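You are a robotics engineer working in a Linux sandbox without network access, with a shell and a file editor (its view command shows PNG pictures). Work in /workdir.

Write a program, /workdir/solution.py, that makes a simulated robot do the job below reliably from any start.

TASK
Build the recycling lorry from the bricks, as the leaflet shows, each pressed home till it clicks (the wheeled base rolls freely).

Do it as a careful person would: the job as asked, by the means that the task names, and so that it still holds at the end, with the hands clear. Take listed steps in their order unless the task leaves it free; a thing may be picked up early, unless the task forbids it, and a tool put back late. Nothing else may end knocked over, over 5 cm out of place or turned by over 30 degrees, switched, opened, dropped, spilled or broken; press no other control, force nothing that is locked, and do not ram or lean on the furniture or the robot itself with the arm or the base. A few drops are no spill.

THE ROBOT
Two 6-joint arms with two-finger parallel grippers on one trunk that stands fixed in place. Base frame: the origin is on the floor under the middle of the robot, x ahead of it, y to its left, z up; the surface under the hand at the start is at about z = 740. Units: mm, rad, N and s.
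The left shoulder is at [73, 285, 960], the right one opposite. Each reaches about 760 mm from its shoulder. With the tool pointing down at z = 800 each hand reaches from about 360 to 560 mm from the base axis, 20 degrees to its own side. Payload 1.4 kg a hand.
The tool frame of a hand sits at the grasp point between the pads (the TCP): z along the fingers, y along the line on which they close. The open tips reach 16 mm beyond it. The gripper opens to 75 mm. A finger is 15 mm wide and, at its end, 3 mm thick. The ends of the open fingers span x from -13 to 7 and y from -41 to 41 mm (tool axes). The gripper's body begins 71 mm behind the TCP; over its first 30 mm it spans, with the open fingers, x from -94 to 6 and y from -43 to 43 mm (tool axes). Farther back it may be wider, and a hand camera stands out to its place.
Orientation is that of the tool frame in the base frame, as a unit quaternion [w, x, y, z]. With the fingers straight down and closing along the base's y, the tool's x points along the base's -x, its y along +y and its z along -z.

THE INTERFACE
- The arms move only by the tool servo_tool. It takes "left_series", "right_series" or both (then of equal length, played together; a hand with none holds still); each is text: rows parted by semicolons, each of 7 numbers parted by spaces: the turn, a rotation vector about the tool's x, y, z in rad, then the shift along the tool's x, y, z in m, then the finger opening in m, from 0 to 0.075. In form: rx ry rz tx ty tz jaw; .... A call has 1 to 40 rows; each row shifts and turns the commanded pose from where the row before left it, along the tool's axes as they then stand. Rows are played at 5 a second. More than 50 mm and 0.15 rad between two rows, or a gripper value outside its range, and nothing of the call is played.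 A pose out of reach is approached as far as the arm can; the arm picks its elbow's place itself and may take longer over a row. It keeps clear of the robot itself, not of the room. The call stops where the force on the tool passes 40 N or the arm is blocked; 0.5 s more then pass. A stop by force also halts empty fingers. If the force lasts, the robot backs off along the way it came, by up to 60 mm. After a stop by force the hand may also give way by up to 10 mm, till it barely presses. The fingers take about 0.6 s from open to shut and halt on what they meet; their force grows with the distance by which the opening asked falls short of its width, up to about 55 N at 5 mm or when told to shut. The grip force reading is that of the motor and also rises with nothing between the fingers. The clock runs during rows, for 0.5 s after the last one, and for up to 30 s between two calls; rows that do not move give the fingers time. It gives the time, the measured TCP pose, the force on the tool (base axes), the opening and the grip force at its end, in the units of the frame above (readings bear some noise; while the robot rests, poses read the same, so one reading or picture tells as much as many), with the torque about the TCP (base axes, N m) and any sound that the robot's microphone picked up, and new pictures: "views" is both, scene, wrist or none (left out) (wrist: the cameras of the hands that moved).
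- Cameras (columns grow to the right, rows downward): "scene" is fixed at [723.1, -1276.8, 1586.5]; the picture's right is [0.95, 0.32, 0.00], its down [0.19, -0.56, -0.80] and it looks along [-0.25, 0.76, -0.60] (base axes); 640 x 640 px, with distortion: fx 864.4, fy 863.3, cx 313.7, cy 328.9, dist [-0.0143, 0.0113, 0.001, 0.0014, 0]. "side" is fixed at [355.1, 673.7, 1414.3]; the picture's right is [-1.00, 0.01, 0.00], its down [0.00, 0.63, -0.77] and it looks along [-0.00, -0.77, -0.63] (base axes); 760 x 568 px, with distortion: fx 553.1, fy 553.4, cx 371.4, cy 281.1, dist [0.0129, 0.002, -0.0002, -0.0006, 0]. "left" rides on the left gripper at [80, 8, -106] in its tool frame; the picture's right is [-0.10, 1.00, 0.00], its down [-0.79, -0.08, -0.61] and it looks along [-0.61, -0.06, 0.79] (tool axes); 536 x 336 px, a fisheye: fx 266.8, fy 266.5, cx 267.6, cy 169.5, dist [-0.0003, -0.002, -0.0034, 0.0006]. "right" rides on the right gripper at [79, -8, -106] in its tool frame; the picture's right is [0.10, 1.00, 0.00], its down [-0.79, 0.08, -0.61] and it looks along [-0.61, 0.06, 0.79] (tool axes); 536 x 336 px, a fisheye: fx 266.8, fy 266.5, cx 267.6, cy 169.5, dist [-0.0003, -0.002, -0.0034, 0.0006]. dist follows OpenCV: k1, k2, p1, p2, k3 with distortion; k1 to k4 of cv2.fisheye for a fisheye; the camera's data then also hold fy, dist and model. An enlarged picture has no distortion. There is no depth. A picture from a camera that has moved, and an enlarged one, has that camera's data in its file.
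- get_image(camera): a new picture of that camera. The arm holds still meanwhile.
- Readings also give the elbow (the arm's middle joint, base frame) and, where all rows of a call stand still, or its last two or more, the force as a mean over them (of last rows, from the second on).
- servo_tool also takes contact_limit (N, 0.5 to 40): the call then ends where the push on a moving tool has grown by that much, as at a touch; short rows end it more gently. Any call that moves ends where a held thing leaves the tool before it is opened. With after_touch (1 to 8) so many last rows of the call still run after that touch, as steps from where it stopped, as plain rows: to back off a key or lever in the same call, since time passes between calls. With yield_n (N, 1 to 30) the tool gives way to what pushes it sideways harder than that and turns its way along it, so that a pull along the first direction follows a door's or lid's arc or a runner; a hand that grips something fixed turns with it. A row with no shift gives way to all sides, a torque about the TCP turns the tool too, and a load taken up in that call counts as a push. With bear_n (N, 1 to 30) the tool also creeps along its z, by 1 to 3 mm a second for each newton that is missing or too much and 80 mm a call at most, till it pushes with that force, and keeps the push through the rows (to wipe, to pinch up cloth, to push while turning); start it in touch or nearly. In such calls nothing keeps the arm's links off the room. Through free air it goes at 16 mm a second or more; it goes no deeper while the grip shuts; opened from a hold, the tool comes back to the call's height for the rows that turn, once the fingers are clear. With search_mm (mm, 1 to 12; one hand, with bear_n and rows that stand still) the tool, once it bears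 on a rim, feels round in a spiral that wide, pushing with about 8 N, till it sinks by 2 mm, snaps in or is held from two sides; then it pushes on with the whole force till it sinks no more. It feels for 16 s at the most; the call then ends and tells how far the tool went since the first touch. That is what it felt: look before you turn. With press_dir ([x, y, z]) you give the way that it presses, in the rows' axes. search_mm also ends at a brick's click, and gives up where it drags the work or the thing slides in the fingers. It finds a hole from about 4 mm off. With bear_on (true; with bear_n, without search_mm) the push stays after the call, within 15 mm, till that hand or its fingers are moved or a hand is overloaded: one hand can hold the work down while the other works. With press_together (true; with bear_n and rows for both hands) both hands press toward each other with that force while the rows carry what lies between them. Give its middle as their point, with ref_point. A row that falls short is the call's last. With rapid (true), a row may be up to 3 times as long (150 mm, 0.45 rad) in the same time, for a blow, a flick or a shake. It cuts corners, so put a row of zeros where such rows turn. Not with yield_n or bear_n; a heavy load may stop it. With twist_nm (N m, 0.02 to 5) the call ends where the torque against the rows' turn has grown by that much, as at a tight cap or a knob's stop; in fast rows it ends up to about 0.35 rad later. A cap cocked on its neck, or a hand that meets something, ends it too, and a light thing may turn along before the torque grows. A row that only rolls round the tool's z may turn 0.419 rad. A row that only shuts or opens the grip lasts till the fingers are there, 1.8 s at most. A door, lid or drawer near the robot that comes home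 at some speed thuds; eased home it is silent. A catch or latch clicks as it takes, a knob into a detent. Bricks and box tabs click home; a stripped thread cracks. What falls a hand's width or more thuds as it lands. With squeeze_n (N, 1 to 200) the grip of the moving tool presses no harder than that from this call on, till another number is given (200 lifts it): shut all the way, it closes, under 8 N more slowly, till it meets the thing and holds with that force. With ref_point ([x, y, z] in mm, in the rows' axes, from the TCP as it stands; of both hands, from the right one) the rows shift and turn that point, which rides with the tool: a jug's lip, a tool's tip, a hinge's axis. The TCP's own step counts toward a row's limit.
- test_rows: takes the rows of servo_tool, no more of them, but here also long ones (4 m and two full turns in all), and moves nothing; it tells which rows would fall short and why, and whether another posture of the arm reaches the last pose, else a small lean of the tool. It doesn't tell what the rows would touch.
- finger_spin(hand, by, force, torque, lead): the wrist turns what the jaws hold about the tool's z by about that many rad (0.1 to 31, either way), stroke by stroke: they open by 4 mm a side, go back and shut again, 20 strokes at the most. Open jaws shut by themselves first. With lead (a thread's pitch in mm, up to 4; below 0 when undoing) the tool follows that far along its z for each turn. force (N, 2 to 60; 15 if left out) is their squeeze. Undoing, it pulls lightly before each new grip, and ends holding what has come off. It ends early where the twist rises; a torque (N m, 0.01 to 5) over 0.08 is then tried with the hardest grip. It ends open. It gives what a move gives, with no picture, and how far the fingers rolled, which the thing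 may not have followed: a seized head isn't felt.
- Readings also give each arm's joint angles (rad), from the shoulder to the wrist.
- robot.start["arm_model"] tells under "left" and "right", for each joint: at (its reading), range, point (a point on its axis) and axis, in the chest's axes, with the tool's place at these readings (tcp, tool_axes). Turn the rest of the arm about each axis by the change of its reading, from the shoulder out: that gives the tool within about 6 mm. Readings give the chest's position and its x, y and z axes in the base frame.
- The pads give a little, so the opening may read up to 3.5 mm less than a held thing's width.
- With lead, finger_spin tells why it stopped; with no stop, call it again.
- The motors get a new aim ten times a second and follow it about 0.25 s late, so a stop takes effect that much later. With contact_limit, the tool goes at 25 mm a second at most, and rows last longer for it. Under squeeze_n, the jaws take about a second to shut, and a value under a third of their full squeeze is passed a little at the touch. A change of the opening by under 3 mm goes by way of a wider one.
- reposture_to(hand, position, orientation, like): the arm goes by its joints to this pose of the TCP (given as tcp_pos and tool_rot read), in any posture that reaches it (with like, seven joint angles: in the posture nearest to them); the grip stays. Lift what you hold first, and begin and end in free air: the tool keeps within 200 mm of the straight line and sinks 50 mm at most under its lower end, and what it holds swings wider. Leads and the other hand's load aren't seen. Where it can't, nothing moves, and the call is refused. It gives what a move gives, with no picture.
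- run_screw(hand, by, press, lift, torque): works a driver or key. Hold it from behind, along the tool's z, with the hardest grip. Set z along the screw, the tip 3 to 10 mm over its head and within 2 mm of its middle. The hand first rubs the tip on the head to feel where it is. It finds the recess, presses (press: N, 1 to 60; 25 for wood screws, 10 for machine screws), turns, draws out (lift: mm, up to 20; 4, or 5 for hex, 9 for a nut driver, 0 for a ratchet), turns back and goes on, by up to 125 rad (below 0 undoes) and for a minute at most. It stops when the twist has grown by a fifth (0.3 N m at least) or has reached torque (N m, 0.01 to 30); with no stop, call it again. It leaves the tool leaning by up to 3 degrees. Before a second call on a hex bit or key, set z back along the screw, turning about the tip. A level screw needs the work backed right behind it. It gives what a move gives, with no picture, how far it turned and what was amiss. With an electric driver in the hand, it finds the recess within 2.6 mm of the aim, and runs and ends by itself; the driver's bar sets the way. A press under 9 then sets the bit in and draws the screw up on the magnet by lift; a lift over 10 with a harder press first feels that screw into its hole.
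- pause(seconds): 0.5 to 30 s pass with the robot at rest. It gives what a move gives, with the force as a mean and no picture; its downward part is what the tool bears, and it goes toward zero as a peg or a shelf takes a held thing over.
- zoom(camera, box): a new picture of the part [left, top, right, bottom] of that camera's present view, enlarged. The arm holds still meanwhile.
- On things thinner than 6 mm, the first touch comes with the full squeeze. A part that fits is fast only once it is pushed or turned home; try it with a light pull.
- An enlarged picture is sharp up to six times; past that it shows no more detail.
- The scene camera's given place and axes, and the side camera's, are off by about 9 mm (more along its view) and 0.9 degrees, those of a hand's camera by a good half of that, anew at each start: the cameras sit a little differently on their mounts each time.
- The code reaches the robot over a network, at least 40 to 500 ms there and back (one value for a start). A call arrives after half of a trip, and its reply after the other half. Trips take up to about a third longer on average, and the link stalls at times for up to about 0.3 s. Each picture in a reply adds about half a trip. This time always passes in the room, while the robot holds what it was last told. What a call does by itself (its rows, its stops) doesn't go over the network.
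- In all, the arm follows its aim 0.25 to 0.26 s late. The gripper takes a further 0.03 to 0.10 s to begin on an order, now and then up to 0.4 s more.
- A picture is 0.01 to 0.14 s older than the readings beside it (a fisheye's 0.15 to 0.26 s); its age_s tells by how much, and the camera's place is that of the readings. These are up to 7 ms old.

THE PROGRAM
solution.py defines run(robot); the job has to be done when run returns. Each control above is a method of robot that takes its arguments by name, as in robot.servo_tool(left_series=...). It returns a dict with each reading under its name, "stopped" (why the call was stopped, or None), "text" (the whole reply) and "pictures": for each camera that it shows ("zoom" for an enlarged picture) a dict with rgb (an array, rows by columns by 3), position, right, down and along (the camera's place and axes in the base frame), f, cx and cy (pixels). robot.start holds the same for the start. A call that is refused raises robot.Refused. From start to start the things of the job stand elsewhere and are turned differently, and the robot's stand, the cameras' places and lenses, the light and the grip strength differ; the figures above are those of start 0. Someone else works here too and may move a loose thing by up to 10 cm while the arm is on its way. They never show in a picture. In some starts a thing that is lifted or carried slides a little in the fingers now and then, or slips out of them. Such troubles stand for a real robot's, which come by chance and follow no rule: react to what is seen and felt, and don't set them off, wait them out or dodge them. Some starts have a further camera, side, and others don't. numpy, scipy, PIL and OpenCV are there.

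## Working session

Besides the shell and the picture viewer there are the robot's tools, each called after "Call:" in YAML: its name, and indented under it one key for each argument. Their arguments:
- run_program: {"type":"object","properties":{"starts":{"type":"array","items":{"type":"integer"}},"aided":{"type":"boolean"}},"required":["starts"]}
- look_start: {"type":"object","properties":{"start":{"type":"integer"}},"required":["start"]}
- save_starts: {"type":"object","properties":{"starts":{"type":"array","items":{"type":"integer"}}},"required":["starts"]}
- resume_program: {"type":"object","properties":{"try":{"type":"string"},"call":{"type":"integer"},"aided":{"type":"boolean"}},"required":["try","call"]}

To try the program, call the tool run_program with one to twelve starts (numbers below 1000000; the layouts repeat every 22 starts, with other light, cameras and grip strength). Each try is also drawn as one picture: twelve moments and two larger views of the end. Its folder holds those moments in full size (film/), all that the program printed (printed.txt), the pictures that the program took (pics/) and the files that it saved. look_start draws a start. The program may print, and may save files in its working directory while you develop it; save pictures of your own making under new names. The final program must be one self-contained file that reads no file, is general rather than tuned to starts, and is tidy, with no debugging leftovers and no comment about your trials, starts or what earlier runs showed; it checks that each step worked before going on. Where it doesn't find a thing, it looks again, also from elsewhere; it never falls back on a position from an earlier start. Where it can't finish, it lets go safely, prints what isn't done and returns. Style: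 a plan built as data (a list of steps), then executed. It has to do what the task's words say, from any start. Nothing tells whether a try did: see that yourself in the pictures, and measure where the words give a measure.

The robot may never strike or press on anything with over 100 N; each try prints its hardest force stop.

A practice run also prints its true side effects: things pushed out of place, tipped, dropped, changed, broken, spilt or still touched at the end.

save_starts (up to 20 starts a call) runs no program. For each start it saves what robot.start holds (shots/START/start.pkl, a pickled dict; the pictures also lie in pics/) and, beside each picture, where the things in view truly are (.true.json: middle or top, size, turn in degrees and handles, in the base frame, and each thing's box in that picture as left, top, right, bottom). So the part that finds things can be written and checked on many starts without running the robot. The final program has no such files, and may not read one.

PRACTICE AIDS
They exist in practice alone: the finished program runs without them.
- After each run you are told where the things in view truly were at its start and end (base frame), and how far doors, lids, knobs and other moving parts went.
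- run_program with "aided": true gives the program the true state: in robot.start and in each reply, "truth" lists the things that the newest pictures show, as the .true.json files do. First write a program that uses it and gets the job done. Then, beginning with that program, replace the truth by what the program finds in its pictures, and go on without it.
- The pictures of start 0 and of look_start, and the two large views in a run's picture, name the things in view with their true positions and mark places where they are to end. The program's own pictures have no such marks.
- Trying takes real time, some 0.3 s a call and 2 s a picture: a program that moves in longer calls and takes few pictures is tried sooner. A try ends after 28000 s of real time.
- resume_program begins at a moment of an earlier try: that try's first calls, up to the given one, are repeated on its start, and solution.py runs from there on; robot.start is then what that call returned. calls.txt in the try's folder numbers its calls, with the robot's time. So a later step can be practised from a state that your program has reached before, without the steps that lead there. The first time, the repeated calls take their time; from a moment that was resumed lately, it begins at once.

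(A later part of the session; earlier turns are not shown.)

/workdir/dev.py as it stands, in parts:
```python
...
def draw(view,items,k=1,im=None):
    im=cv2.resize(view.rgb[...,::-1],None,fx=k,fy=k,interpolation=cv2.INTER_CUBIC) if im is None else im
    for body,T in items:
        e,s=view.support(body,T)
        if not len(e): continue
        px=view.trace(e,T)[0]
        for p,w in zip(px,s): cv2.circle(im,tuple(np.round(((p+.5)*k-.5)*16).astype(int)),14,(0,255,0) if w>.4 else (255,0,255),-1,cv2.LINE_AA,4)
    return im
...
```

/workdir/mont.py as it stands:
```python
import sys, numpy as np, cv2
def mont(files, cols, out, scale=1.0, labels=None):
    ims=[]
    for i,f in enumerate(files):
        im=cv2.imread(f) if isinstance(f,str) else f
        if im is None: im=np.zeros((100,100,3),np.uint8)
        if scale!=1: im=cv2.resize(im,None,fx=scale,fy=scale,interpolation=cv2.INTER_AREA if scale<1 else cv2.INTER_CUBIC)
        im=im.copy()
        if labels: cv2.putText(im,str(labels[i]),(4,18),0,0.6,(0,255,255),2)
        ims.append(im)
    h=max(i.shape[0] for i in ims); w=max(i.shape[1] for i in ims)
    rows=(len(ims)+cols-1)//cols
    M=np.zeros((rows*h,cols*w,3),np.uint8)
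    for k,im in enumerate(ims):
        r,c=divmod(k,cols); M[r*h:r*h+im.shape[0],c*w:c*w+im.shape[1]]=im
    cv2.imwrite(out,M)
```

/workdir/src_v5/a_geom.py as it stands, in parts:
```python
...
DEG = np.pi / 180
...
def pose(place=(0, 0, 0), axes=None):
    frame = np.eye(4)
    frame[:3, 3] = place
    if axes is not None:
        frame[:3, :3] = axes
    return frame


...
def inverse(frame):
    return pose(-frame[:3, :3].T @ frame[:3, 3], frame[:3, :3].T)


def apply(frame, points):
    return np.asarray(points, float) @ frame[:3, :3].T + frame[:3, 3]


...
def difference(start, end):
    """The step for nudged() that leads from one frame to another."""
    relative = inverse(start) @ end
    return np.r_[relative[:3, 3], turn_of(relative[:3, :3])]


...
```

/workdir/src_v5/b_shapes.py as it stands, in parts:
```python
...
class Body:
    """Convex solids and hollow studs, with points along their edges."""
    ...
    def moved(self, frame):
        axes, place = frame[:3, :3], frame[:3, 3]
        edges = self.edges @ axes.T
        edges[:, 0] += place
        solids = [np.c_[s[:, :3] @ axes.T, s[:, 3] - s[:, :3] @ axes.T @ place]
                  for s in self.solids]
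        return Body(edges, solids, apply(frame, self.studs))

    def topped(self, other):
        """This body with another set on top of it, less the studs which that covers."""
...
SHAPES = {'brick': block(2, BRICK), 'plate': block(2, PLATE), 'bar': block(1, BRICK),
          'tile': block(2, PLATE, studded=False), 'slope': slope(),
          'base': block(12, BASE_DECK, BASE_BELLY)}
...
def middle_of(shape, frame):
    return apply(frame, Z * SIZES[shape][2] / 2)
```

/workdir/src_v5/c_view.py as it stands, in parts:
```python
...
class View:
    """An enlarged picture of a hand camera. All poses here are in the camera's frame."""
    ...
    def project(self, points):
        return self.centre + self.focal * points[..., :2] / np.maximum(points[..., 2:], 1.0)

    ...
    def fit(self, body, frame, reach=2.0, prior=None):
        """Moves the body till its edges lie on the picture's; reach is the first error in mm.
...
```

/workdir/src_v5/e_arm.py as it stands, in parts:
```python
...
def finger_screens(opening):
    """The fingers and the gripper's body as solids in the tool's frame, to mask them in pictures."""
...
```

```bash
cd /workdir; cat src/c_view.py; cat dev.py; cat exp/dbg.py
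```

```text
# ------------------------------------------------------------------ fitting a shape to a picture

def edge_field(rgb, blur, valid=None):
    """Per pixel: the edge's direction as a doubled angle, and its strength over the grain."""
    smooth = cv2.GaussianBlur(np.sqrt(rgb.astype(np.float32) + 4) * 20, (0, 0), blur)
    gx, gy = (cv2.Scharr(smooth, cv2.CV_32F, k, 1 - k) for k in (1, 0))
    xx, yy, xy = ((a * b) @ np.ones(3, np.float32) for a, b in ((gx, gx), (gy, gy), (gx, gy)))
    sample = (xx + yy)[::4, ::4]
    if valid is not None and valid[::4, ::4].any():
        sample = sample[valid[::4, ::4]]
    grain = np.percentile(sample, 35) + 300 / blur ** 2
    return np.dstack([xx - yy, 2 * xy, xx + yy]) / np.float32(grain)


class View:
    """An enlarged picture of a hand camera. All poses here are in the camera's frame."""

    def __init__(self, picture):
        self.rgb = np.ascontiguousarray(picture['rgb'])
        self.focal = float(picture['f'])
        self.centre = np.array([picture['cx'], picture['cy']], float) - 0.5
        self.size = np.array(self.rgb.shape[1::-1])
        self.screens = []  # bodies that may stand before what is looked at
        self._fields = {}

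    def project(self, points):
        return self.centre + self.focal * points[..., :2] / np.maximum(points[..., 2:], 1.0)

    def rays(self, pixels):
        pixels = np.asarray(pixels, float)
        return np.concatenate([(pixels - self.centre) / self.focal,
                               np.ones(pixels.shape[:-1] + (1,))], axis=-1)

    def field(self, blur):
        if blur not in self._fields:
            self._fields[blur] = edge_field(self.rgb, blur)
        return self._fields[blur]

    def coarse(self, shrink):
        """The directions of the edges in a picture that is so many times smaller."""
        if ('coarse', shrink) not in self._fields:
            field = self.field(1.0 if shrink < 3 else 2.0)
            field = cv2.GaussianBlur(field[..., :2] / (field[..., 2:] + 25), (0, 0), 0.6 * shrink)
            self._fields['coarse', shrink] = np.ascontiguousarray(field[::shrink, ::shrink])
        return self._fields['coarse', shrink]

    def outline(self, body, frame):
        """The body's visible edge points, their pixels and the edges' normals in the picture."""
        points = apply(frame, body.edges[:, 0])
        pixels = self.project(points)
        inside = ((pixels > 4) & (pixels < self.size - 5)).all(axis=1) & (points[:, 2] > 20)
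        edges = body.visible(body.edges[inside], inverse(frame)[:3, 3])
        for screen, margin in self.screens:
            edges = edges[~screen.hides(apply(frame, edges[:, 0]), np.zeros(3), margin)]
        return (edges, *self.trace(edges, frame))

    def colour(self, points, least=1):
        """The colour at those of the points that are in view, if there are so many."""
        pixels = self.project(points).round().astype(int)
        shown = ((pixels >= 0) & (pixels < self.size)).all(axis=1)
        for screen, margin in self.screens:
            shown &= ~screen.hides(points, np.zeros(3), margin)
        if shown.sum() < least:
            return None
        return np.median(self.rgb[pixels[shown, 1], pixels[shown, 0]], axis=0)

    def trace(self, edges, frame):
        pixels = self.project(apply(frame, edges[:, 0]))
        along = unit(self.project(apply(frame, edges[:, 0] + 0.1 * edges[:, 1])) - pixels)
        return pixels, along[:, ::-1] * [1, -1]

    def across(self, pixels, normals, offsets, blur):
        """Edge strength along each normal, counting only edges that run the model's way."""
        spots = (pixels[:, None] + offsets[:, None] * normals[:, None]).astype(np.float32)
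        found = cv2.remap(self.field(blur), spots, None, cv2.INTER_LINEAR)
        doubled = np.c_[normals[:, 0] ** 2 - normals[:, 1] ** 2, 2 * normals.prod(axis=1)]
        agreement = (found[..., :2] * doubled[:, None]).sum(axis=2) / (found[..., 2] + 1e-6)
        return np.sqrt(found[..., 2]) * np.clip(agreement, 0, 1) ** 2

    def matches(self, pixels, normals, reach, blur):
        """For each point the offset to the best edge near it, and how clear that edge is."""
        step = max(0.7, blur * 0.7)
        offsets = np.arange(-np.ceil(2 * reach / step) - 1, np.ceil(2 * reach / step) + 2) * step
        strength = self.across(pixels, normals, offsets, blur)
        left, middle, right = strength[:, :-2], strength[:, 1:-1], strength[:, 2:]
        clear = np.where((middle > left) & (middle >= right), middle ** 2 / (middle ** 2 + 16), 0)
        best = (clear * np.sqrt(middle) * np.exp(-0.5 * (offsets[1:-1] / reach) ** 2)).argmax(axis=1)
        rows = np.arange(len(best))
        left, middle, right = left[rows, best], middle[rows, best], right[rows, best]
        fine = np.clip((right - left) / (2 * (2 * middle - left - right) + 1e-6), -0.5, 0.5)
        return offsets[best + 1] + fine * step, clear[rows, best]

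    def fit(self, body, frame, reach=2.0, prior=None):
        """Moves the body till its edges lie on the picture's; reach is the first error in mm.

        A prior is a pose with the spread of its six steps. Returns the pose and its score."""
        scale = self.focal / frame[2, 3]
        finest = max(1.2, 0.22 * scale)
        reach = max(reach * scale, finest)
        stages = np.geomspace(reach, finest, 2 + int(2.2 * np.log(reach / finest)))
        for reach in (*stages, finest):
            edges, pixels, normals = self.outline(body, frame)
            if len(edges) < 20:
                return frame, 0.0
            offsets, clear = self.matches(pixels, normals, reach, 1.0 if reach < 6 else 2.0)
            targets = pixels + offsets[:, None] * normals
            for _ in range(3):
                points = apply(frame, edges[:, 0])
                misses = ((targets - self.project(points)) * normals).sum(axis=1)
                pull = np.c_[normals, -(normals * points[:, :2]).sum(axis=1) / points[:, 2]]
                pull = (pull * self.focal / points[:, 2:]) @ frame[:3, :3]
                slopes = np.c_[pull, np.cross(edges[:, 0], pull)]
                weights = clear / (1 + (2 * misses / reach) ** 2) ** 2 / reach ** 2
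                normal = (slopes.T * weights) @ slopes + np.diag([0.05] * 3 + [30.0] * 3)
                push = (slopes.T * weights) @ misses
                if prior is not None:
                    stiffness = 1 / np.square(prior[1])
                    normal += np.diag(stiffness)
                    push += stiffness * difference(frame, prior[0])
                frame = nudged(frame, np.linalg.solve(normal, push))
        return frame, self.score(body, frame)

    def support(self, body, frame):
        """The visible edge points, and for each how well the picture bears it out (0 to 1)."""
        edges, pixels, normals = self.outline(body, frame)
        if len(edges) < 20:
            return edges, np.zeros(len(edges))
        reach = max(1.2, 0.22 * self.focal / frame[2, 3])
        offsets, clear = self.matches(pixels, normals, reach, 1.0)
        return edges, clear * np.exp(-0.5 * (offsets / reach) ** 2)

    def score(self, body, frame):
        borne = self.support(body, frame)[1]
        return float(borne.sum() / max(len(borne), 40))

    def slide(self, body, frame, radius, keep=3):
        """The best places for the body within a radius (mm), shifted square to the line of sight."""
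        scale = self.focal / frame[2, 3]
        _, pixels, normals = self.outline(body, frame)
        if len(pixels) < 20:
            return []
        shrink = int(np.clip(round(scale * 0.7), 1, 6))
        span = int(radius * scale / shrink) + 1
        cells = np.round(pixels / shrink).astype(int)
        low = cells.min(axis=0)
        pattern = np.zeros((*(cells.max(axis=0) - low + 1)[::-1], 2), np.float32)
        doubled = np.c_[normals[:, 0] ** 2 - normals[:, 1] ** 2, 2 * normals.prod(axis=1)]
        np.add.at(pattern, tuple((cells - low).T[::-1]), doubled / len(cells))
        padded = cv2.copyMakeBorder(self.coarse(shrink), span, span + 1, span, span + 1, 0)
        window = padded[low[1]:low[1] + pattern.shape[0] + 2 * span,
                        low[0]:low[0] + pattern.shape[1] + 2 * span]
        scores = cv2.matchTemplate(window, pattern, cv2.TM_CCORR)
        rows, columns = np.nonzero(scores == cv2.dilate(scores, np.ones((5, 5))))
        places = []
        for k in np.argsort(-scores[rows, columns])[:keep]:
            offset = (np.array([columns[k], rows[k], span]) - span) * shrink / scale
            places.append((scores[rows[k], columns[k]], shifted(frame, offset)))
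        return places

    def find(self, body, guesses, radius, reach=2.0, prior=None, tries=4):
        """The best fit of the body near any of the guessed poses, and its score."""
        places = [place for guess in guesses for place in self.slide(body, guess, radius)]
        places.sort(key=lambda place: -place[0])
        fits = [self.fit(body, frame, reach, prior) for _, frame in places[:tries]]
        return max(fits, key=lambda fit: fit[1], default=(guesses[0], 0.0))

    def scan(self, body, frame, spans):
        """Tries a long body at shifts along its own axes and turns about its z, up to the spans.

        Gives the merit and the pose of each of the best few."""
        edges, pixels, normals = self.outline(body, frame)
        if len(edges) < 20:
            return []
        depths = apply(frame, edges[:, 0])[:, 2]
        chosen = np.searchsorted(np.cumsum(depths ** -2), np.linspace(0, (depths ** -2).sum(), 352)[1:-1])
        points, normals = edges[chosen, 0], normals[chosen]
        doubled = np.c_[normals[:, 0] ** 2 - normals[:, 1] ** 2, 2 * normals.prod(axis=1)]
        counts = np.ceil(np.divide(spans, (1.0, 1.2, 1.6, 1.6 * DEG))).astype(int)
        ranges = [np.linspace(-span, span, 2 * count + 1) for span, count in zip(spans, counts)]
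        shifts = np.array(list(itertools.product(*ranges[:3]))) @ frame[:3, :3].T
        shrink = int(np.clip(round(0.7 * self.focal / depths[chosen].mean()), 1, 6))
        pivot, found = pose(points.mean(axis=0)), []
        for yaw in ranges[3]:
            turned = frame @ pivot @ flat(0, 0, 0, yaw) @ inverse(pivot)
            spots = self.project(np.float32(apply(turned, points)) + np.float32(shifts)[:, None]) / shrink
            merits = cv2.remap(self.coarse(shrink), np.float32(spots), None, cv2.INTER_LINEAR)
            merits = merits.reshape(len(shifts), -1) @ np.float32(doubled).ravel() / len(points)
            for _ in range(2):
                best = merits.argmax()
                found.append((merits[best], shifted(turned, shifts[best])))
                merits[abs((shifts - shifts[best]) @ frame[:3, 0]) < 1.9] = -1
        return sorted(found, key=lambda place: -place[0])

    def track(self, body, frame, spans):
        """The best fit of a long body within the spans of a guess, and its score."""
        best = (frame, 0.0)
        for _, start in self.scan(body, frame, spans)[:4]:
            best = max(best, self.fit(body, start, 1.2), key=lambda fit: fit[1])
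            if best[1] > 0.76:
                break
        return best
import sys, json, glob, pickle, time, numpy as np, cv2
for _f in ['/workdir/src/a_geom.py','/workdir/exp/dbg.py']+sorted(glob.glob('/workdir/src/[b-z]_*.py')): exec(compile(open(_f).read(),_f,'exec'))
from mont import mont
np.set_printoptions(precision=2, suppress=True, linewidth=200)
def loadpic(f):
    d=json.load(open(f[:-4]+'.json')); d={k:(np.array(v) if isinstance(v,list) else v) for k,v in d.items()}
    d['rgb']=cv2.imread(f)[...,::-1].copy(); return d
def camT(p):
    R=np.c_[p['right'],p['down'],p['along']]; u,_,v=np.linalg.svd(R); return pose(p['position'],u@v)
def draw(view,items,k=1,im=None):
    im=cv2.resize(view.rgb[...,::-1],None,fx=k,fy=k,interpolation=cv2.INTER_CUBIC) if im is None else im
    for body,T in items:
        e,s=view.support(body,T)
        if not len(e): continue
        px=view.trace(e,T)[0]
        for p,w in zip(px,s): cv2.circle(im,tuple(np.round(((p+.5)*k-.5)*16).astype(int)),14,(0,255,0) if w>.4 else (255,0,255),-1,cv2.LINE_AA,4)
    return im
def fmt(T): return f'{T[:3,3]} yaw {yaw_of(T)/DEG:.1f} up {T[:2,2]/DEG}'
class FakeRobot:
    Refused=Exception
    def __init__(self,start): self.start=start
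def set_arm(arm,pic,strain=0,opening=75):
    arm.angles=arm.aim=arm.chain.solve(camera_pose(pic)@inverse(arm.mount))[0]; arm.strain=strain; arm.opening=opening
def load_survey(run):
    st,out=pickle.load(open(f'/workdir/runs/{run}/survey.pkl','rb'))
    arms={s:Arm(FakeRobot(st),s) for s in ('left','right')}
    for o in out:
        if 'sight' in o: arms[o['side']].sight=o['sight']
    return st,arms,[o for o in out if 'zooms' in o]
def zview(arm,o,z):
    v=View(dict(rgb=cv2.imdecode(z['jpg'],1),f=z['f'],cx=z['cx'],cy=z['cy'])); v.arm,v.angles,v.strain=arm,z['angles'],o['strain']
    v.screens.append((finger_screens(o['opening']).moved(inverse(arm.eye)),1.5)); return v
def oview(arm,o):
    ov=Overview.__new__(Overview); ov.arm,ov.angles,ov.strain,ov.opening,ov.rgb=arm,o['angles'],o['strain'],o['opening'],o['rgb']; return ov
import pickle, time, os, builtins, traceback, sys
np.set_printoptions(precision=2, suppress=True, linewidth=200)
cv2.setNumThreads(1)
T0=time.time()
def fmt(T): return f'{T[:3,3].round(1)} yaw {yaw_of(T)/DEG:.1f} up {(T[:2,2]/DEG).round(1)}'
def sd(d): return f'{d[:3].round(2)} {(d[3:]/DEG).round(1)}'
_n=[0]; _felt=[]
def show(view,items,name,held=None):
    im=view.rgb[...,::-1].copy()
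    for k,(body,T) in enumerate(items+([held] if held else [])):
        keep=view.screens
        if k==len(items): view.screens=keep[:-1]
        e,s=view.support(body,T); view.screens=keep
        if not len(e): continue
        for p,w in zip(view.trace(e,T)[0],s): cv2.circle(im,tuple(np.round(p*16).astype(int)),12,(0,255,0) if w>.4 else (255,0,255),-1,cv2.LINE_AA,4)
    _n[0]+=1; cv2.putText(im,f'{_n[0]} {name}',(4,530),0,.8,(0,255,255),2); os.makedirs('dbg',exist_ok=True); cv2.imwrite(f'dbg/{_n[0]:03d}.jpg',im)
_log=open('log.txt','a',buffering=1) if 'start' in os.getcwd() else sys.stdout
def note(*a): builtins.print(f'[{_n[0]}]',*a,file=_log)
def notes(text): return [l for l in text.split('\n') if l and not re.match(r'(left_|right_|chest|clock|head pan|\w+ joints allow|stops so far)',l)]
def guarded(f):
    def run(robot):
        try: f(robot)
        except Exception as e: note(traceback.format_exc()); builtins.print('EXC',repr(e)[:100])
        import resource; note('end cpu',round(time.process_time()),'wall',round(time.time()-T0),'rss',resource.getrusage(0).ru_maxrss//1024)
    return run
def keep(view,d):
    os.makedirs('cmp',exist_ok=True)
    d.update(jpg=cv2.imencode('.png',view.rgb)[1],f=view.focal,c=view.centre+.5,opening=view.arm.opening)
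    pickle.dump(d,open(f'cmp/{_n[0]:03d}.pkl','wb'))
```

```bash
cd /workdir; python - <<'E'
from mont import *
R='runs/030_start%d/dbg/%03d.jpg'
mont([R%(148,k) for k in (213,218,219,222,225,294)],3,'v/a.png',1.0)
E
for d in runs/025_* runs/030_*; do echo $d $(grep -E "thing orange bar" $d/log.txt | cut -c1-120); done
```

```text
runs/025_start110 [0] thing orange bar 2 261 [ 423.9 -568.7 749. ] yaw 20.3 up [-0. 0.] [inf]
runs/025_start111 [0] thing orange bar 1 126 [ 535.4 -448.4 749. ] yaw 7.3 up [ 0. -0.] [inf]
runs/025_start113 [0] thing orange bar 1 54 [ 372.8 -608.4 754.3] yaw -53.2 up [-56.9 -6.5] [inf]
runs/025_start116 [0] thing orange bar 2 230 [ 396.5 -580. 749. ] yaw 117.3 up [-0. 0.] [inf]
runs/025_start119 [0] thing orange bar 3 361 [ 567.2 -356.5 749. ] yaw 77.2 up [ 0. -0.] [inf]
runs/025_start120 [0] thing orange bar 3 314 [ 531. -600.2 747.6] yaw 146.8 up [ 0.2 -16.9] [inf]
runs/025_start123 [0] thing orange bar 3 348 [ 539.8 -367. 749. ] yaw 133.8 up [-0. 0.] [inf]
runs/025_start124 [0] thing orange bar 4 455 [ 504.4 -154.9 749. ] yaw 11.7 up [-0. -0.] [inf]
runs/025_start128 [0] thing orange bar 5 551 [ 319.9 -359.1 745.4] yaw 131.9 up [-11.9 -0.1] [inf]
runs/025_start131 [0] thing orange bar 6 722 [ 365.3 -245.5 749. ] yaw 79.2 up [0. 0.] [inf]
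runs/030_start134 [0] thing orange bar 1 110 [ 303. -459.6 749. ] yaw 72.0 up [-0.1 -0. ] [inf]
runs/030_start136 [0] thing orange bar 3 219 [ 399.1 -562.1 749.1] yaw 97.2 up [ 14.8 -55.3] [inf]
runs/030_start137 [0] thing orange bar 3 345 [ 470.3 -509.4 745.6] yaw 5.2 up [ 0.2 -11.6] [inf]
runs/030_start139 [0] thing orange bar 3 360 [ 563.1 -376.1 749. ] yaw 157.9 up [-0. 0.] [inf]
runs/030_start140 [0] thing orange bar 6 624 [ 626.9 -193.3 748.2] yaw 22.9 up [10.7 -0.4] [inf]
runs/030_start143 [0] thing orange bar 3 350 [ 482. -438.4 749. ] yaw 37.4 up [ 0. -0.] [inf]
runs/030_start144 [0] thing orange bar 2 252 [ 472.4 -627.1 748.9] yaw 69.8 up [0. 0.] [inf]
runs/030_start147 [0] thing orange bar 1 107 [ 514.8 -567.4 749. ] yaw 10.5 up [-0. -0.] [inf]
runs/030_start148 [0] thing orange bar 2 103 [ 255.6 -458.6 748.8] yaw -101.2 up [55.6 14. ] [inf]
runs/030_start149 [0] thing orange bar 4 454 [ 284.6 -402.8 749. ] yaw 8.5 up [-0.2 -0. ] [inf]
runs/030_start151 [0] thing orange bar 6 644 [ 464.9 -348.4 749. ] yaw 67.9 up [-0. -0.] [inf]
runs/030_start152
```

View /workdir/v/a.png

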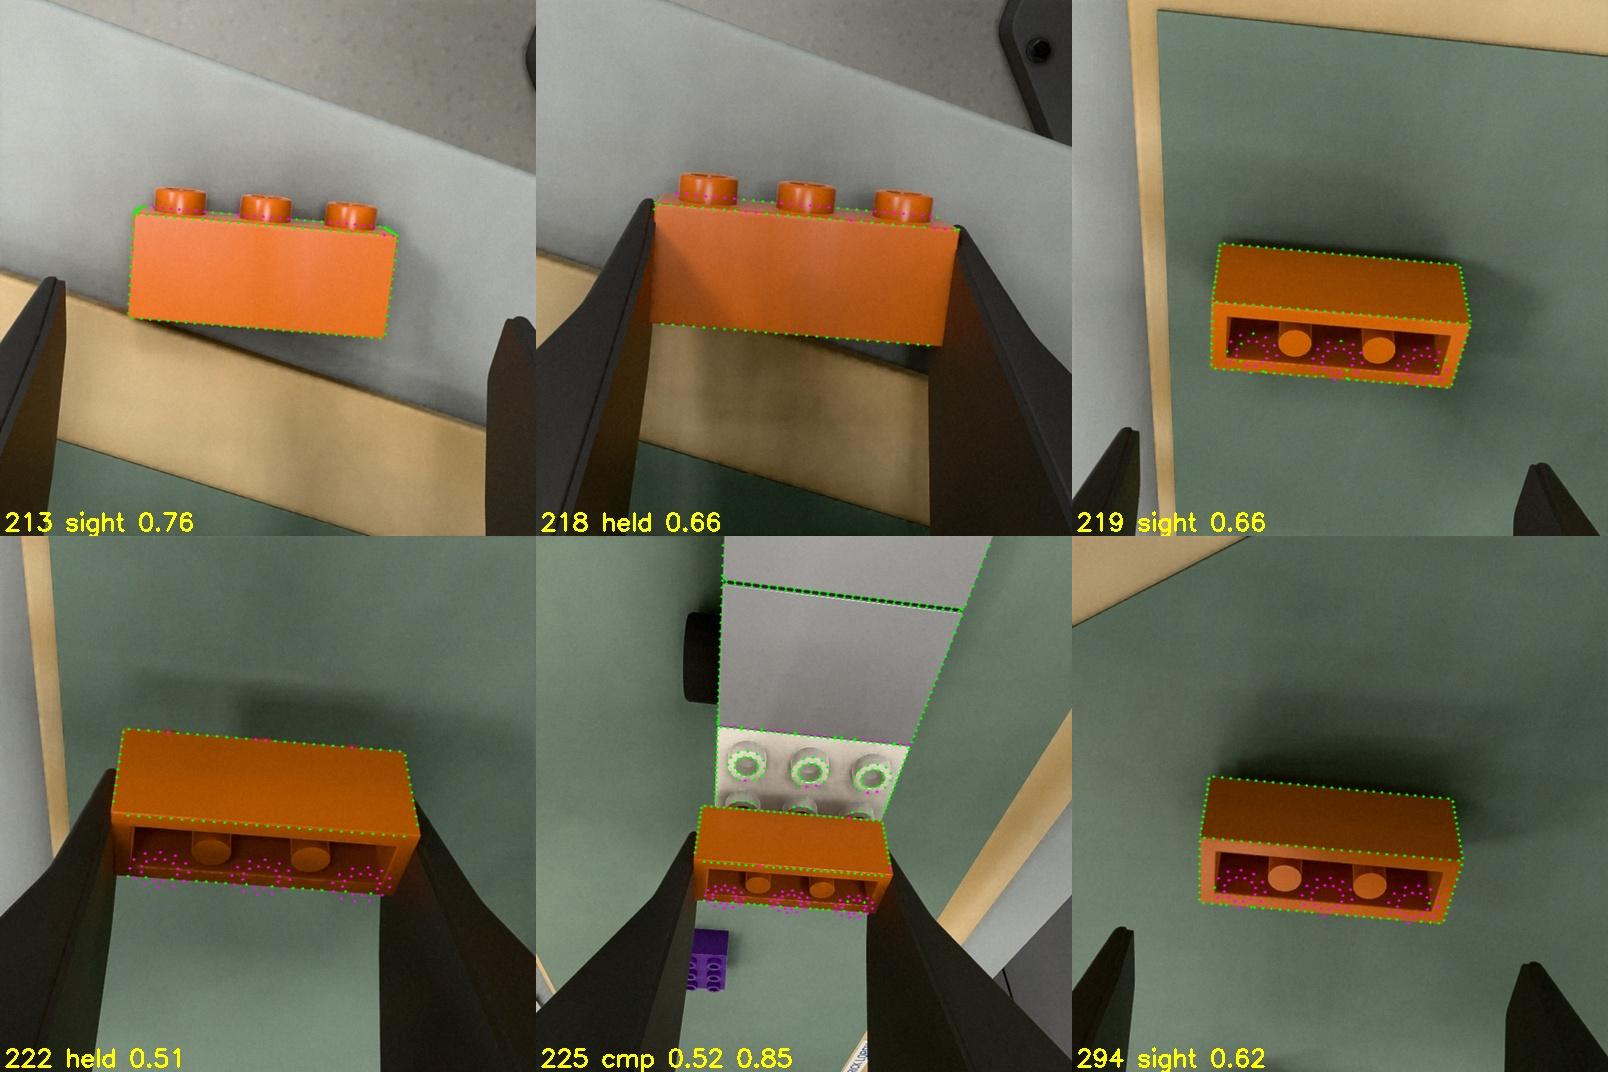

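```bash
cd /workdir; cat > t50.py <<'E'
from dev import *
def cview(f):
    d=pickle.load(open(f,'rb')); v=View(dict(rgb=cv2.imdecode(d['jpg'],1),f=d['f'],cx=d['c'][0],cy=d['c'][1]))
    v.screens.append((finger_screens(d['opening']).moved(inverse(d['eye'])),1.5)); return v,d
if __name__=='__main__':
    ims=[]
    for s,k in ((134,214),(151,219),(140,252),(143,194),(139,247),(149,0)):
        fs=[f'runs/030_start{s}/cmp/{k:03d}.pkl'] if k else sorted(glob.glob(f'runs/030_start{s}/cmp/*.pkl'))[-1:]
        v,d=cview(fs[0]); c=v.project(middle_of('bar',d['seen']))
        im=draw(v,[(SHAPES['bar'],d['seen'])],3); x,y=(c*3).astype(int); ims.append(im[max(y-260,0):max(y-260,0)+480,x-380:x+380])
        print(s,k,d['score'],d['seen'][:3,3])
    cv2.imwrite('v/a.png',np.vstack([np.hstack(ims[i:i+2]) for i in (0,2,4)]))
E
python t50.py
```

```text
134 214 0.6471611170594658 [  1.09 -18.99 135.49]
151 219 0.715337440939539 [ -6.74 -22.4  147.13]
140 252 0.7314122539310656 [  1.61 -16.52 148.2 ]
143 194 0.804503060321142 [  1.51 -12.88 136.04]
139 247 0.8380858697421752 [ -0.26 -11.9  146.45]
149 0 0.7636618482650382 [ -2.51 -21.7  153.7 ]
```

View /workdir/v/a.png

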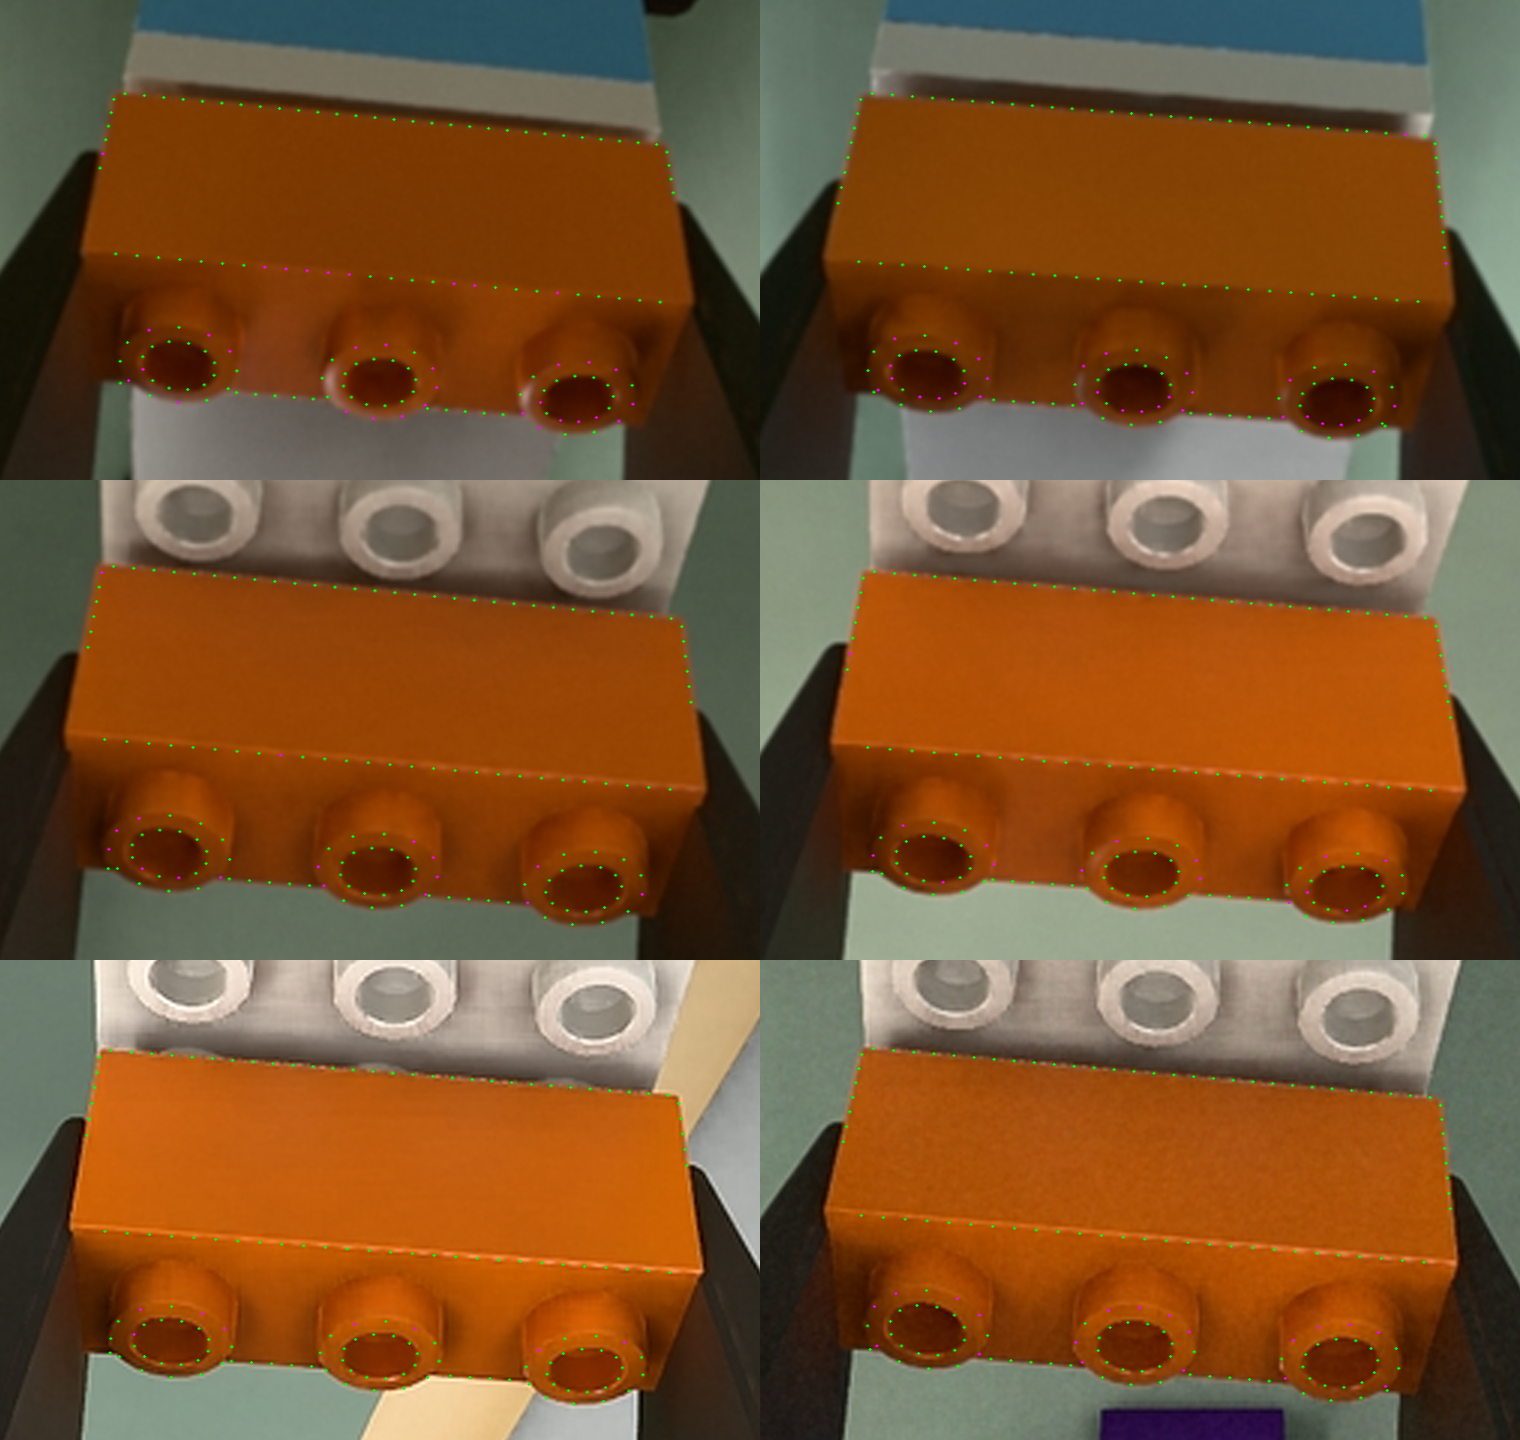

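```bash
cd /workdir; cat > t51.py <<'E'
import re,glob,numpy as np,pickle
import matplotlib
E
python -c "import matplotlib" 2>&1; cat > t51.py <<'E'
import re,glob,numpy as np,pickle,cv2
from dev import *
num=lambda s:[float(x) for x in re.findall(r'-?\d+\.?\d*',s)]
G=[]
for d in sorted(glob.glob('runs/025_*')+glob.glob('runs/030_*')):
    shape=None; g=None
    for l in open(d+'/log.txt'):
        m=re.match(r'\[(\d+)\] +(\S+)(.*)',l)
        if not m: continue
        n,k,rest=int(m[1]),m[2],m[3]
        if k=='=====': shape=re.search(r'(brick|tile|slope|plate|bar)',rest)[1]; name=rest[:22]
        if k=='tips': g=dict(run=d,shape=shape,name=name,ev=[]); G.append(g)
        if k=='peck':
            v=num(rest); c=pickle.load(open(f'{d}/cmp/{n:03d}.pkl','rb'))
            ray=c['lorry'][:3,:3].T@apply(c['lorry'],c['seat'][:3,3])
            g['ev'].append(dict(kind='peck',n=n,miss=np.array(v[:3]),rot=np.array(v[3:6]),ray=ray/ray[2]))
        if k=='pressed':
            v=num(rest); g['ev'].append(dict(kind='press',n=n,force=v[0],rock=v[1],home='True' in rest,miss=np.array(v[2:5])))
pickle.dump(G,open('v/pecks.pkl','wb'))
for shape in ('brick','slope','tile','plate','bar'):
    Y=[];D=[]
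    for g in G:
        if g['shape']!=shape: continue
        P=[e for e in g['ev'] if e['kind']=='peck' and e['miss'][2]<6]
        ys=[e['miss'][2] for e in P if abs(e['miss'][1])>1.4]
        if ys:
            z0=np.median(ys); Y.append(z0)
            for e in P:
                if abs(e['miss'][1])<.7:
                    D.append((e['miss'][0]+e['ray'][0]*(4.55-z0),e['miss'][2]-z0))
    D=np.array(D); print(shape,'y-miss rest',len(Y),np.percentile(Y,[5,25,50,75,95]))
    for lo,hi in ((-9,-2),(-2,-1.2),(-1.2,-.7),(-.7,-.3),(-.3,.3),(.3,.7),(.7,1.2),(1.2,2),(2,9)):
        s=D[(D[:,0]>=lo)&(D[:,0]<hi),1]
        if len(s): print('   x',lo,hi,len(s),np.percentile(s,[10,50,90]))
E
python t51.py
```

```text
Traceback (most recent call last):
  File "<string>", line 1, in <module>
    import matplotlib
ModuleNotFoundError: No module named 'matplotlib'Traceback (most recent call last):
  File "/workdir/t51.py", line 18, in <module>
    v=num(rest); g['ev'].append(dict(kind='press',n=n,force=v[0],rock=v[1],home='True' in rest,miss=np.array(v[2:5])))
                                                                      ~^^^
IndexError: list index out of range
```

```bash
cd /workdir; sed -i "s/if k=='pressed':/if k=='pressed' and 'again' not in rest:/" t51.py; python t51.py
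```

```text
brick y-miss rest 54 [3.74 4.06 4.22 4.46 4.71]
   x -9 -2 3 [-0.29 -0.07  0.07]
   x -2 -1.2 6 [-0.38 -0.09  0.08]
   x -1.2 -0.7 6 [-1.03 -0.34  0.25]
   x -0.7 -0.3 6 [-0.93 -0.59 -0.01]
   x -0.3 0.3 36 [-1.2  -0.84 -0.06]
   x 0.3 0.7 8 [-1.24 -0.88 -0.4 ]
   x 0.7 1.2 4 [-0.24 -0.02  0.03]
   x 1.2 2 7 [-0.18 -0.08  0.05]
   x 2 9 3 [-0.01  0.1   0.16]
slope y-miss rest 4 [4.16 4.28 4.4  4.53 4.67]
   x -9 -2 2 [-0.2  -0.04  0.12]
   x -2 -1.2 2 [-0.25 -0.23 -0.21]
   x -0.7 -0.3 3 [-0.95 -0.77 -0.5 ]
   x -0.3 0.3 1 [-0.53 -0.53 -0.53]
tile y-miss rest 16 [3.21 4.05 4.16 4.36 5.85]
   x -9 -2 2 [-0.12  0.23  0.59]
   x -2 -1.2 6 [-0.24 -0.04  0.23]
   x -1.2 -0.7 1 [-0.18 -0.18 -0.18]
   x -0.7 -0.3 6 [-1.03 -0.85 -0.7 ]
   x -0.3 0.3 3 [-0.97 -0.92 -0.3 ]
   x 0.3 0.7 3 [-0.34 -0.07  0.03]
   x 0.7 1.2 5 [-0.23  0.04  0.22]
   x 1.2 2 2 [-0.14 -0.01  0.12]
plate y-miss rest 1 [3.24 3.24 3.24 3.24 3.24]
   x -0.3 0.3 1 [2.53 2.53 2.53]
   x 0.7 1.2 1 [-0.77 -0.77 -0.77]
   x 1.2 2 1 [-0.24 -0.24 -0.24]
bar y-miss rest 5 [2.96 3.02 3.58 3.87 4.07]
   x -9 -2 2 [-0.14 -0.08 -0.02]
   x -2 -1.2 2 [-0.6  -0.35 -0.1 ]
   x 0.3 0.7 1 [-1.67 -1.67 -1.67]
   x 1.2 2 1 [-0.66 -0.66 -0.66]
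```

```bash
cd /workdir; cat > t52.py <<'E'
from t50 import *
G=pickle.load(open('v/pecks.pkl','rb'))
def lorry_body(load):
    b=SHAPES['base']
    for s,seat,c in load: b=b.topped(SHAPES[s].moved(seat))
    return b
def miss(d,seen,lorry):
    return difference(lorry@pose(d['seat'][:3,3]),seen@pose(axes=d['seat'][:3,:3].T))
def sub(body,mask): return Body(body.edges[mask],body.solids,body.studs)
bar=SHAPES['bar']; ring=bar.edges[:,0,2]>20; side=(abs(bar.edges[:,0,1])>23.7)
if __name__=='__main__':
  for g in G:
    if g['shape']!='bar' or '148' in g['run']: continue
    for e in [e for e in g['ev'] if e['kind']=='peck'][:2]:
        v,d=cview(f"{g['run']}/cmp/{e['n']:03d}.pkl"); out=[]
        out.append(miss(d,d['seen'],d['lorry'])[2])
        s=d['seen']
        for b in (bar,sub(bar,~side),sub(bar,~ring)):
            s=d['seen']
            for _ in range(4): s,sc=v.fit(b,s,.4)
            m=miss(d,s,d['lorry']); out+=[m[2]]
        print(g['run'][-8:],e['n'],'A' if e['ray'][0]<0 else 'B',e['miss'],np.array(out),m[3:]/DEG,'f',round(v.focal))
E
python t52.py
```

```text
start111 257 A [-1.4   2.75  2.94] [2.94 2.85 2.7  3.28] [-0.15  0.14 -0.7 ] f 547
start111 258 A [2.07 2.45 3.08] [3.08 2.97 2.91 3.45] [ 1.23 -0.16  1.65] f 546
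start113 254 B [1.   0.16 3.21] [3.21 3.37 3.4  3.5 ] [ 0.54 -0.27 -0.26] f 525
start113 256 B [0.62 2.45 3.87] [3.87 3.87 4.   4.03] [ 0.66  0.48 -0.82] f 524
start116 225 B [-0.65 -0.15  1.86] [1.86 1.87 1.97 1.92] [ 0.81 -1.05 -1.17] f 501
start119 280 A [-1.17  1.71  3.58] [3.58 3.58 3.43 4.  ] [-0.04  0.37 -0.66] f 576
start119 281 A [2.26 0.73 3.73] [3.73 3.72 3.71 4.31] [ 2.75 -0.9   2.98] f 574
start134 214 B [0.69 0.18 2.58] [2.58 2.3  2.31 2.18] [ 1.3  -1.48 -0.78] f 504
start139 242 A [-0.15  1.33  4.08] [4.08 3.91 3.56 4.29] [ 0.47 -0.08  0.24] f 572
start139 243 A [0.21 1.75 4.06] [4.06 3.8  3.47 4.25] [0.6  0.06 0.41] f 571
start140 251 A [-1.32  0.35  3.43] [3.43 3.95 3.58 4.13] [ 0.03 -0.35 -0.54] f 578
start143 191 A [-1.03 -0.08  3.28] [3.28 3.25 3.11 3.43] [ 0.05  0.75 -0.21] f 524
start143 193 A [-0.22 -0.14  3.37] [3.37 3.3  3.15 3.43] [0.55 0.49 0.15] f 516
start149 194 A [-0.13  0.5   2.92] [2.92 2.86 2.62 3.14] [ 0.44  1.04 -0.12] f 599
start151 219 B [-0.19  0.13  2.06] [2.06 2.01 2.25 2.14] [-0.28  0.15  0.83] f 567
start151 253 A [-1.49  0.37  2.87] [2.87 2.86 2.74 2.95] [ 0.35  0.78 -0.08] f 568
start151 254 A [-1.75  1.95  3.01] [3.01 2.85 2.55 3.02] [0.92 0.91 0.5 ] f 560
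```

```bash
cd /workdir; cat > t53.py <<'E'
from t52 import *
ims=[]
for g in G:
    if g['shape']!='bar' or '148' in g['run']: continue
    for e in [e for e in g['ev'] if e['kind']=='peck'][:1]:
        v,d=cview(f"{g['run']}/cmp/{e['n']:03d}.pkl"); out=[]
        v.screens.append((bar.moved(d['seen']),1.0))
        L=lorry_body(d['load']); p=L.edges[:,0]
        for b in (L,sub(L,p[:,0]>60),sub(L,p[:,2]>70),sub(L,(p[:,2]>70)&(p[:,0]>30)),sub(L,(p[:,0]<60))):
            s=d['lorry']
            for _ in range(4): s,sc=v.fit(b,s,.4)
            m=miss(d,d['seen'],s); out+=[m[2]]
        print(g['run'][-8:],e['n'],'A' if e['ray'][0]<0 else 'B',e['miss'],np.array(out),m[3:]/DEG,'f',round(v.focal))
        if g['run'][-3:] in('134','151') and len(ims)<3:
            im=draw(v,[(L,d['lorry'])],3); c=v.project(apply(d['lorry'],[88,0,65])); x,y=(c*3).astype(int); ims.append(im[max(y-350,0):max(y-350,0)+1000,x-380:x+380])
cv2.imwrite('v/a.png',np.hstack(ims))
E
python t53.py
```

```text
start111 257 A [-1.4   2.75  2.94] [2.94 2.99 2.94 2.94 2.15] [ 0.63  1.06 -0.44] f 547
start113 254 B [1.   0.16 3.21] [3.2  3.61 3.77 3.24 3.77] [ 0.18 -0.39 -0.17] f 525
start116 225 B [-0.65 -0.15  1.86] [1.84 2.25 2.38 1.68 2.96] [-0.04 -1.16 -0.62] f 501
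start119 280 A [-1.17  1.71  3.58] [3.58 3.44 3.58 3.58 2.82] [-0.05  1.24 -1.09] f 576
start134 214 B [0.69 0.18 2.58] [2.33 2.7  2.19 3.28 2.74] [0.32 0.01 0.1 ] f 504
start139 242 A [-0.15  1.33  4.08] [4.08 3.91 4.08 4.08 3.49] [0.55 0.21 0.24] f 572
start140 251 A [-1.32  0.35  3.43] [3.43 2.63 3.43 3.42 2.02] [1.27 0.47 0.38] f 578
start143 191 A [-1.03 -0.08  3.28] [3.28 3.17 3.28 3.28 3.1 ] [ 0.56  0.47 -0.02] f 524
start149 194 A [-0.13  0.5   2.92] [2.94 3.26 2.94 2.96 2.27] [ 0.1   1.06 -0.09] f 599
start151 219 B [-0.19  0.13  2.06] [2.05 1.98 1.45 0.29 2.04] [0.23 0.2  0.12] f 567
start151 253 A [-1.49  0.37  2.87] [2.87 2.66 2.87 2.85 1.24] [0.34 1.81 0.21] f 568
```

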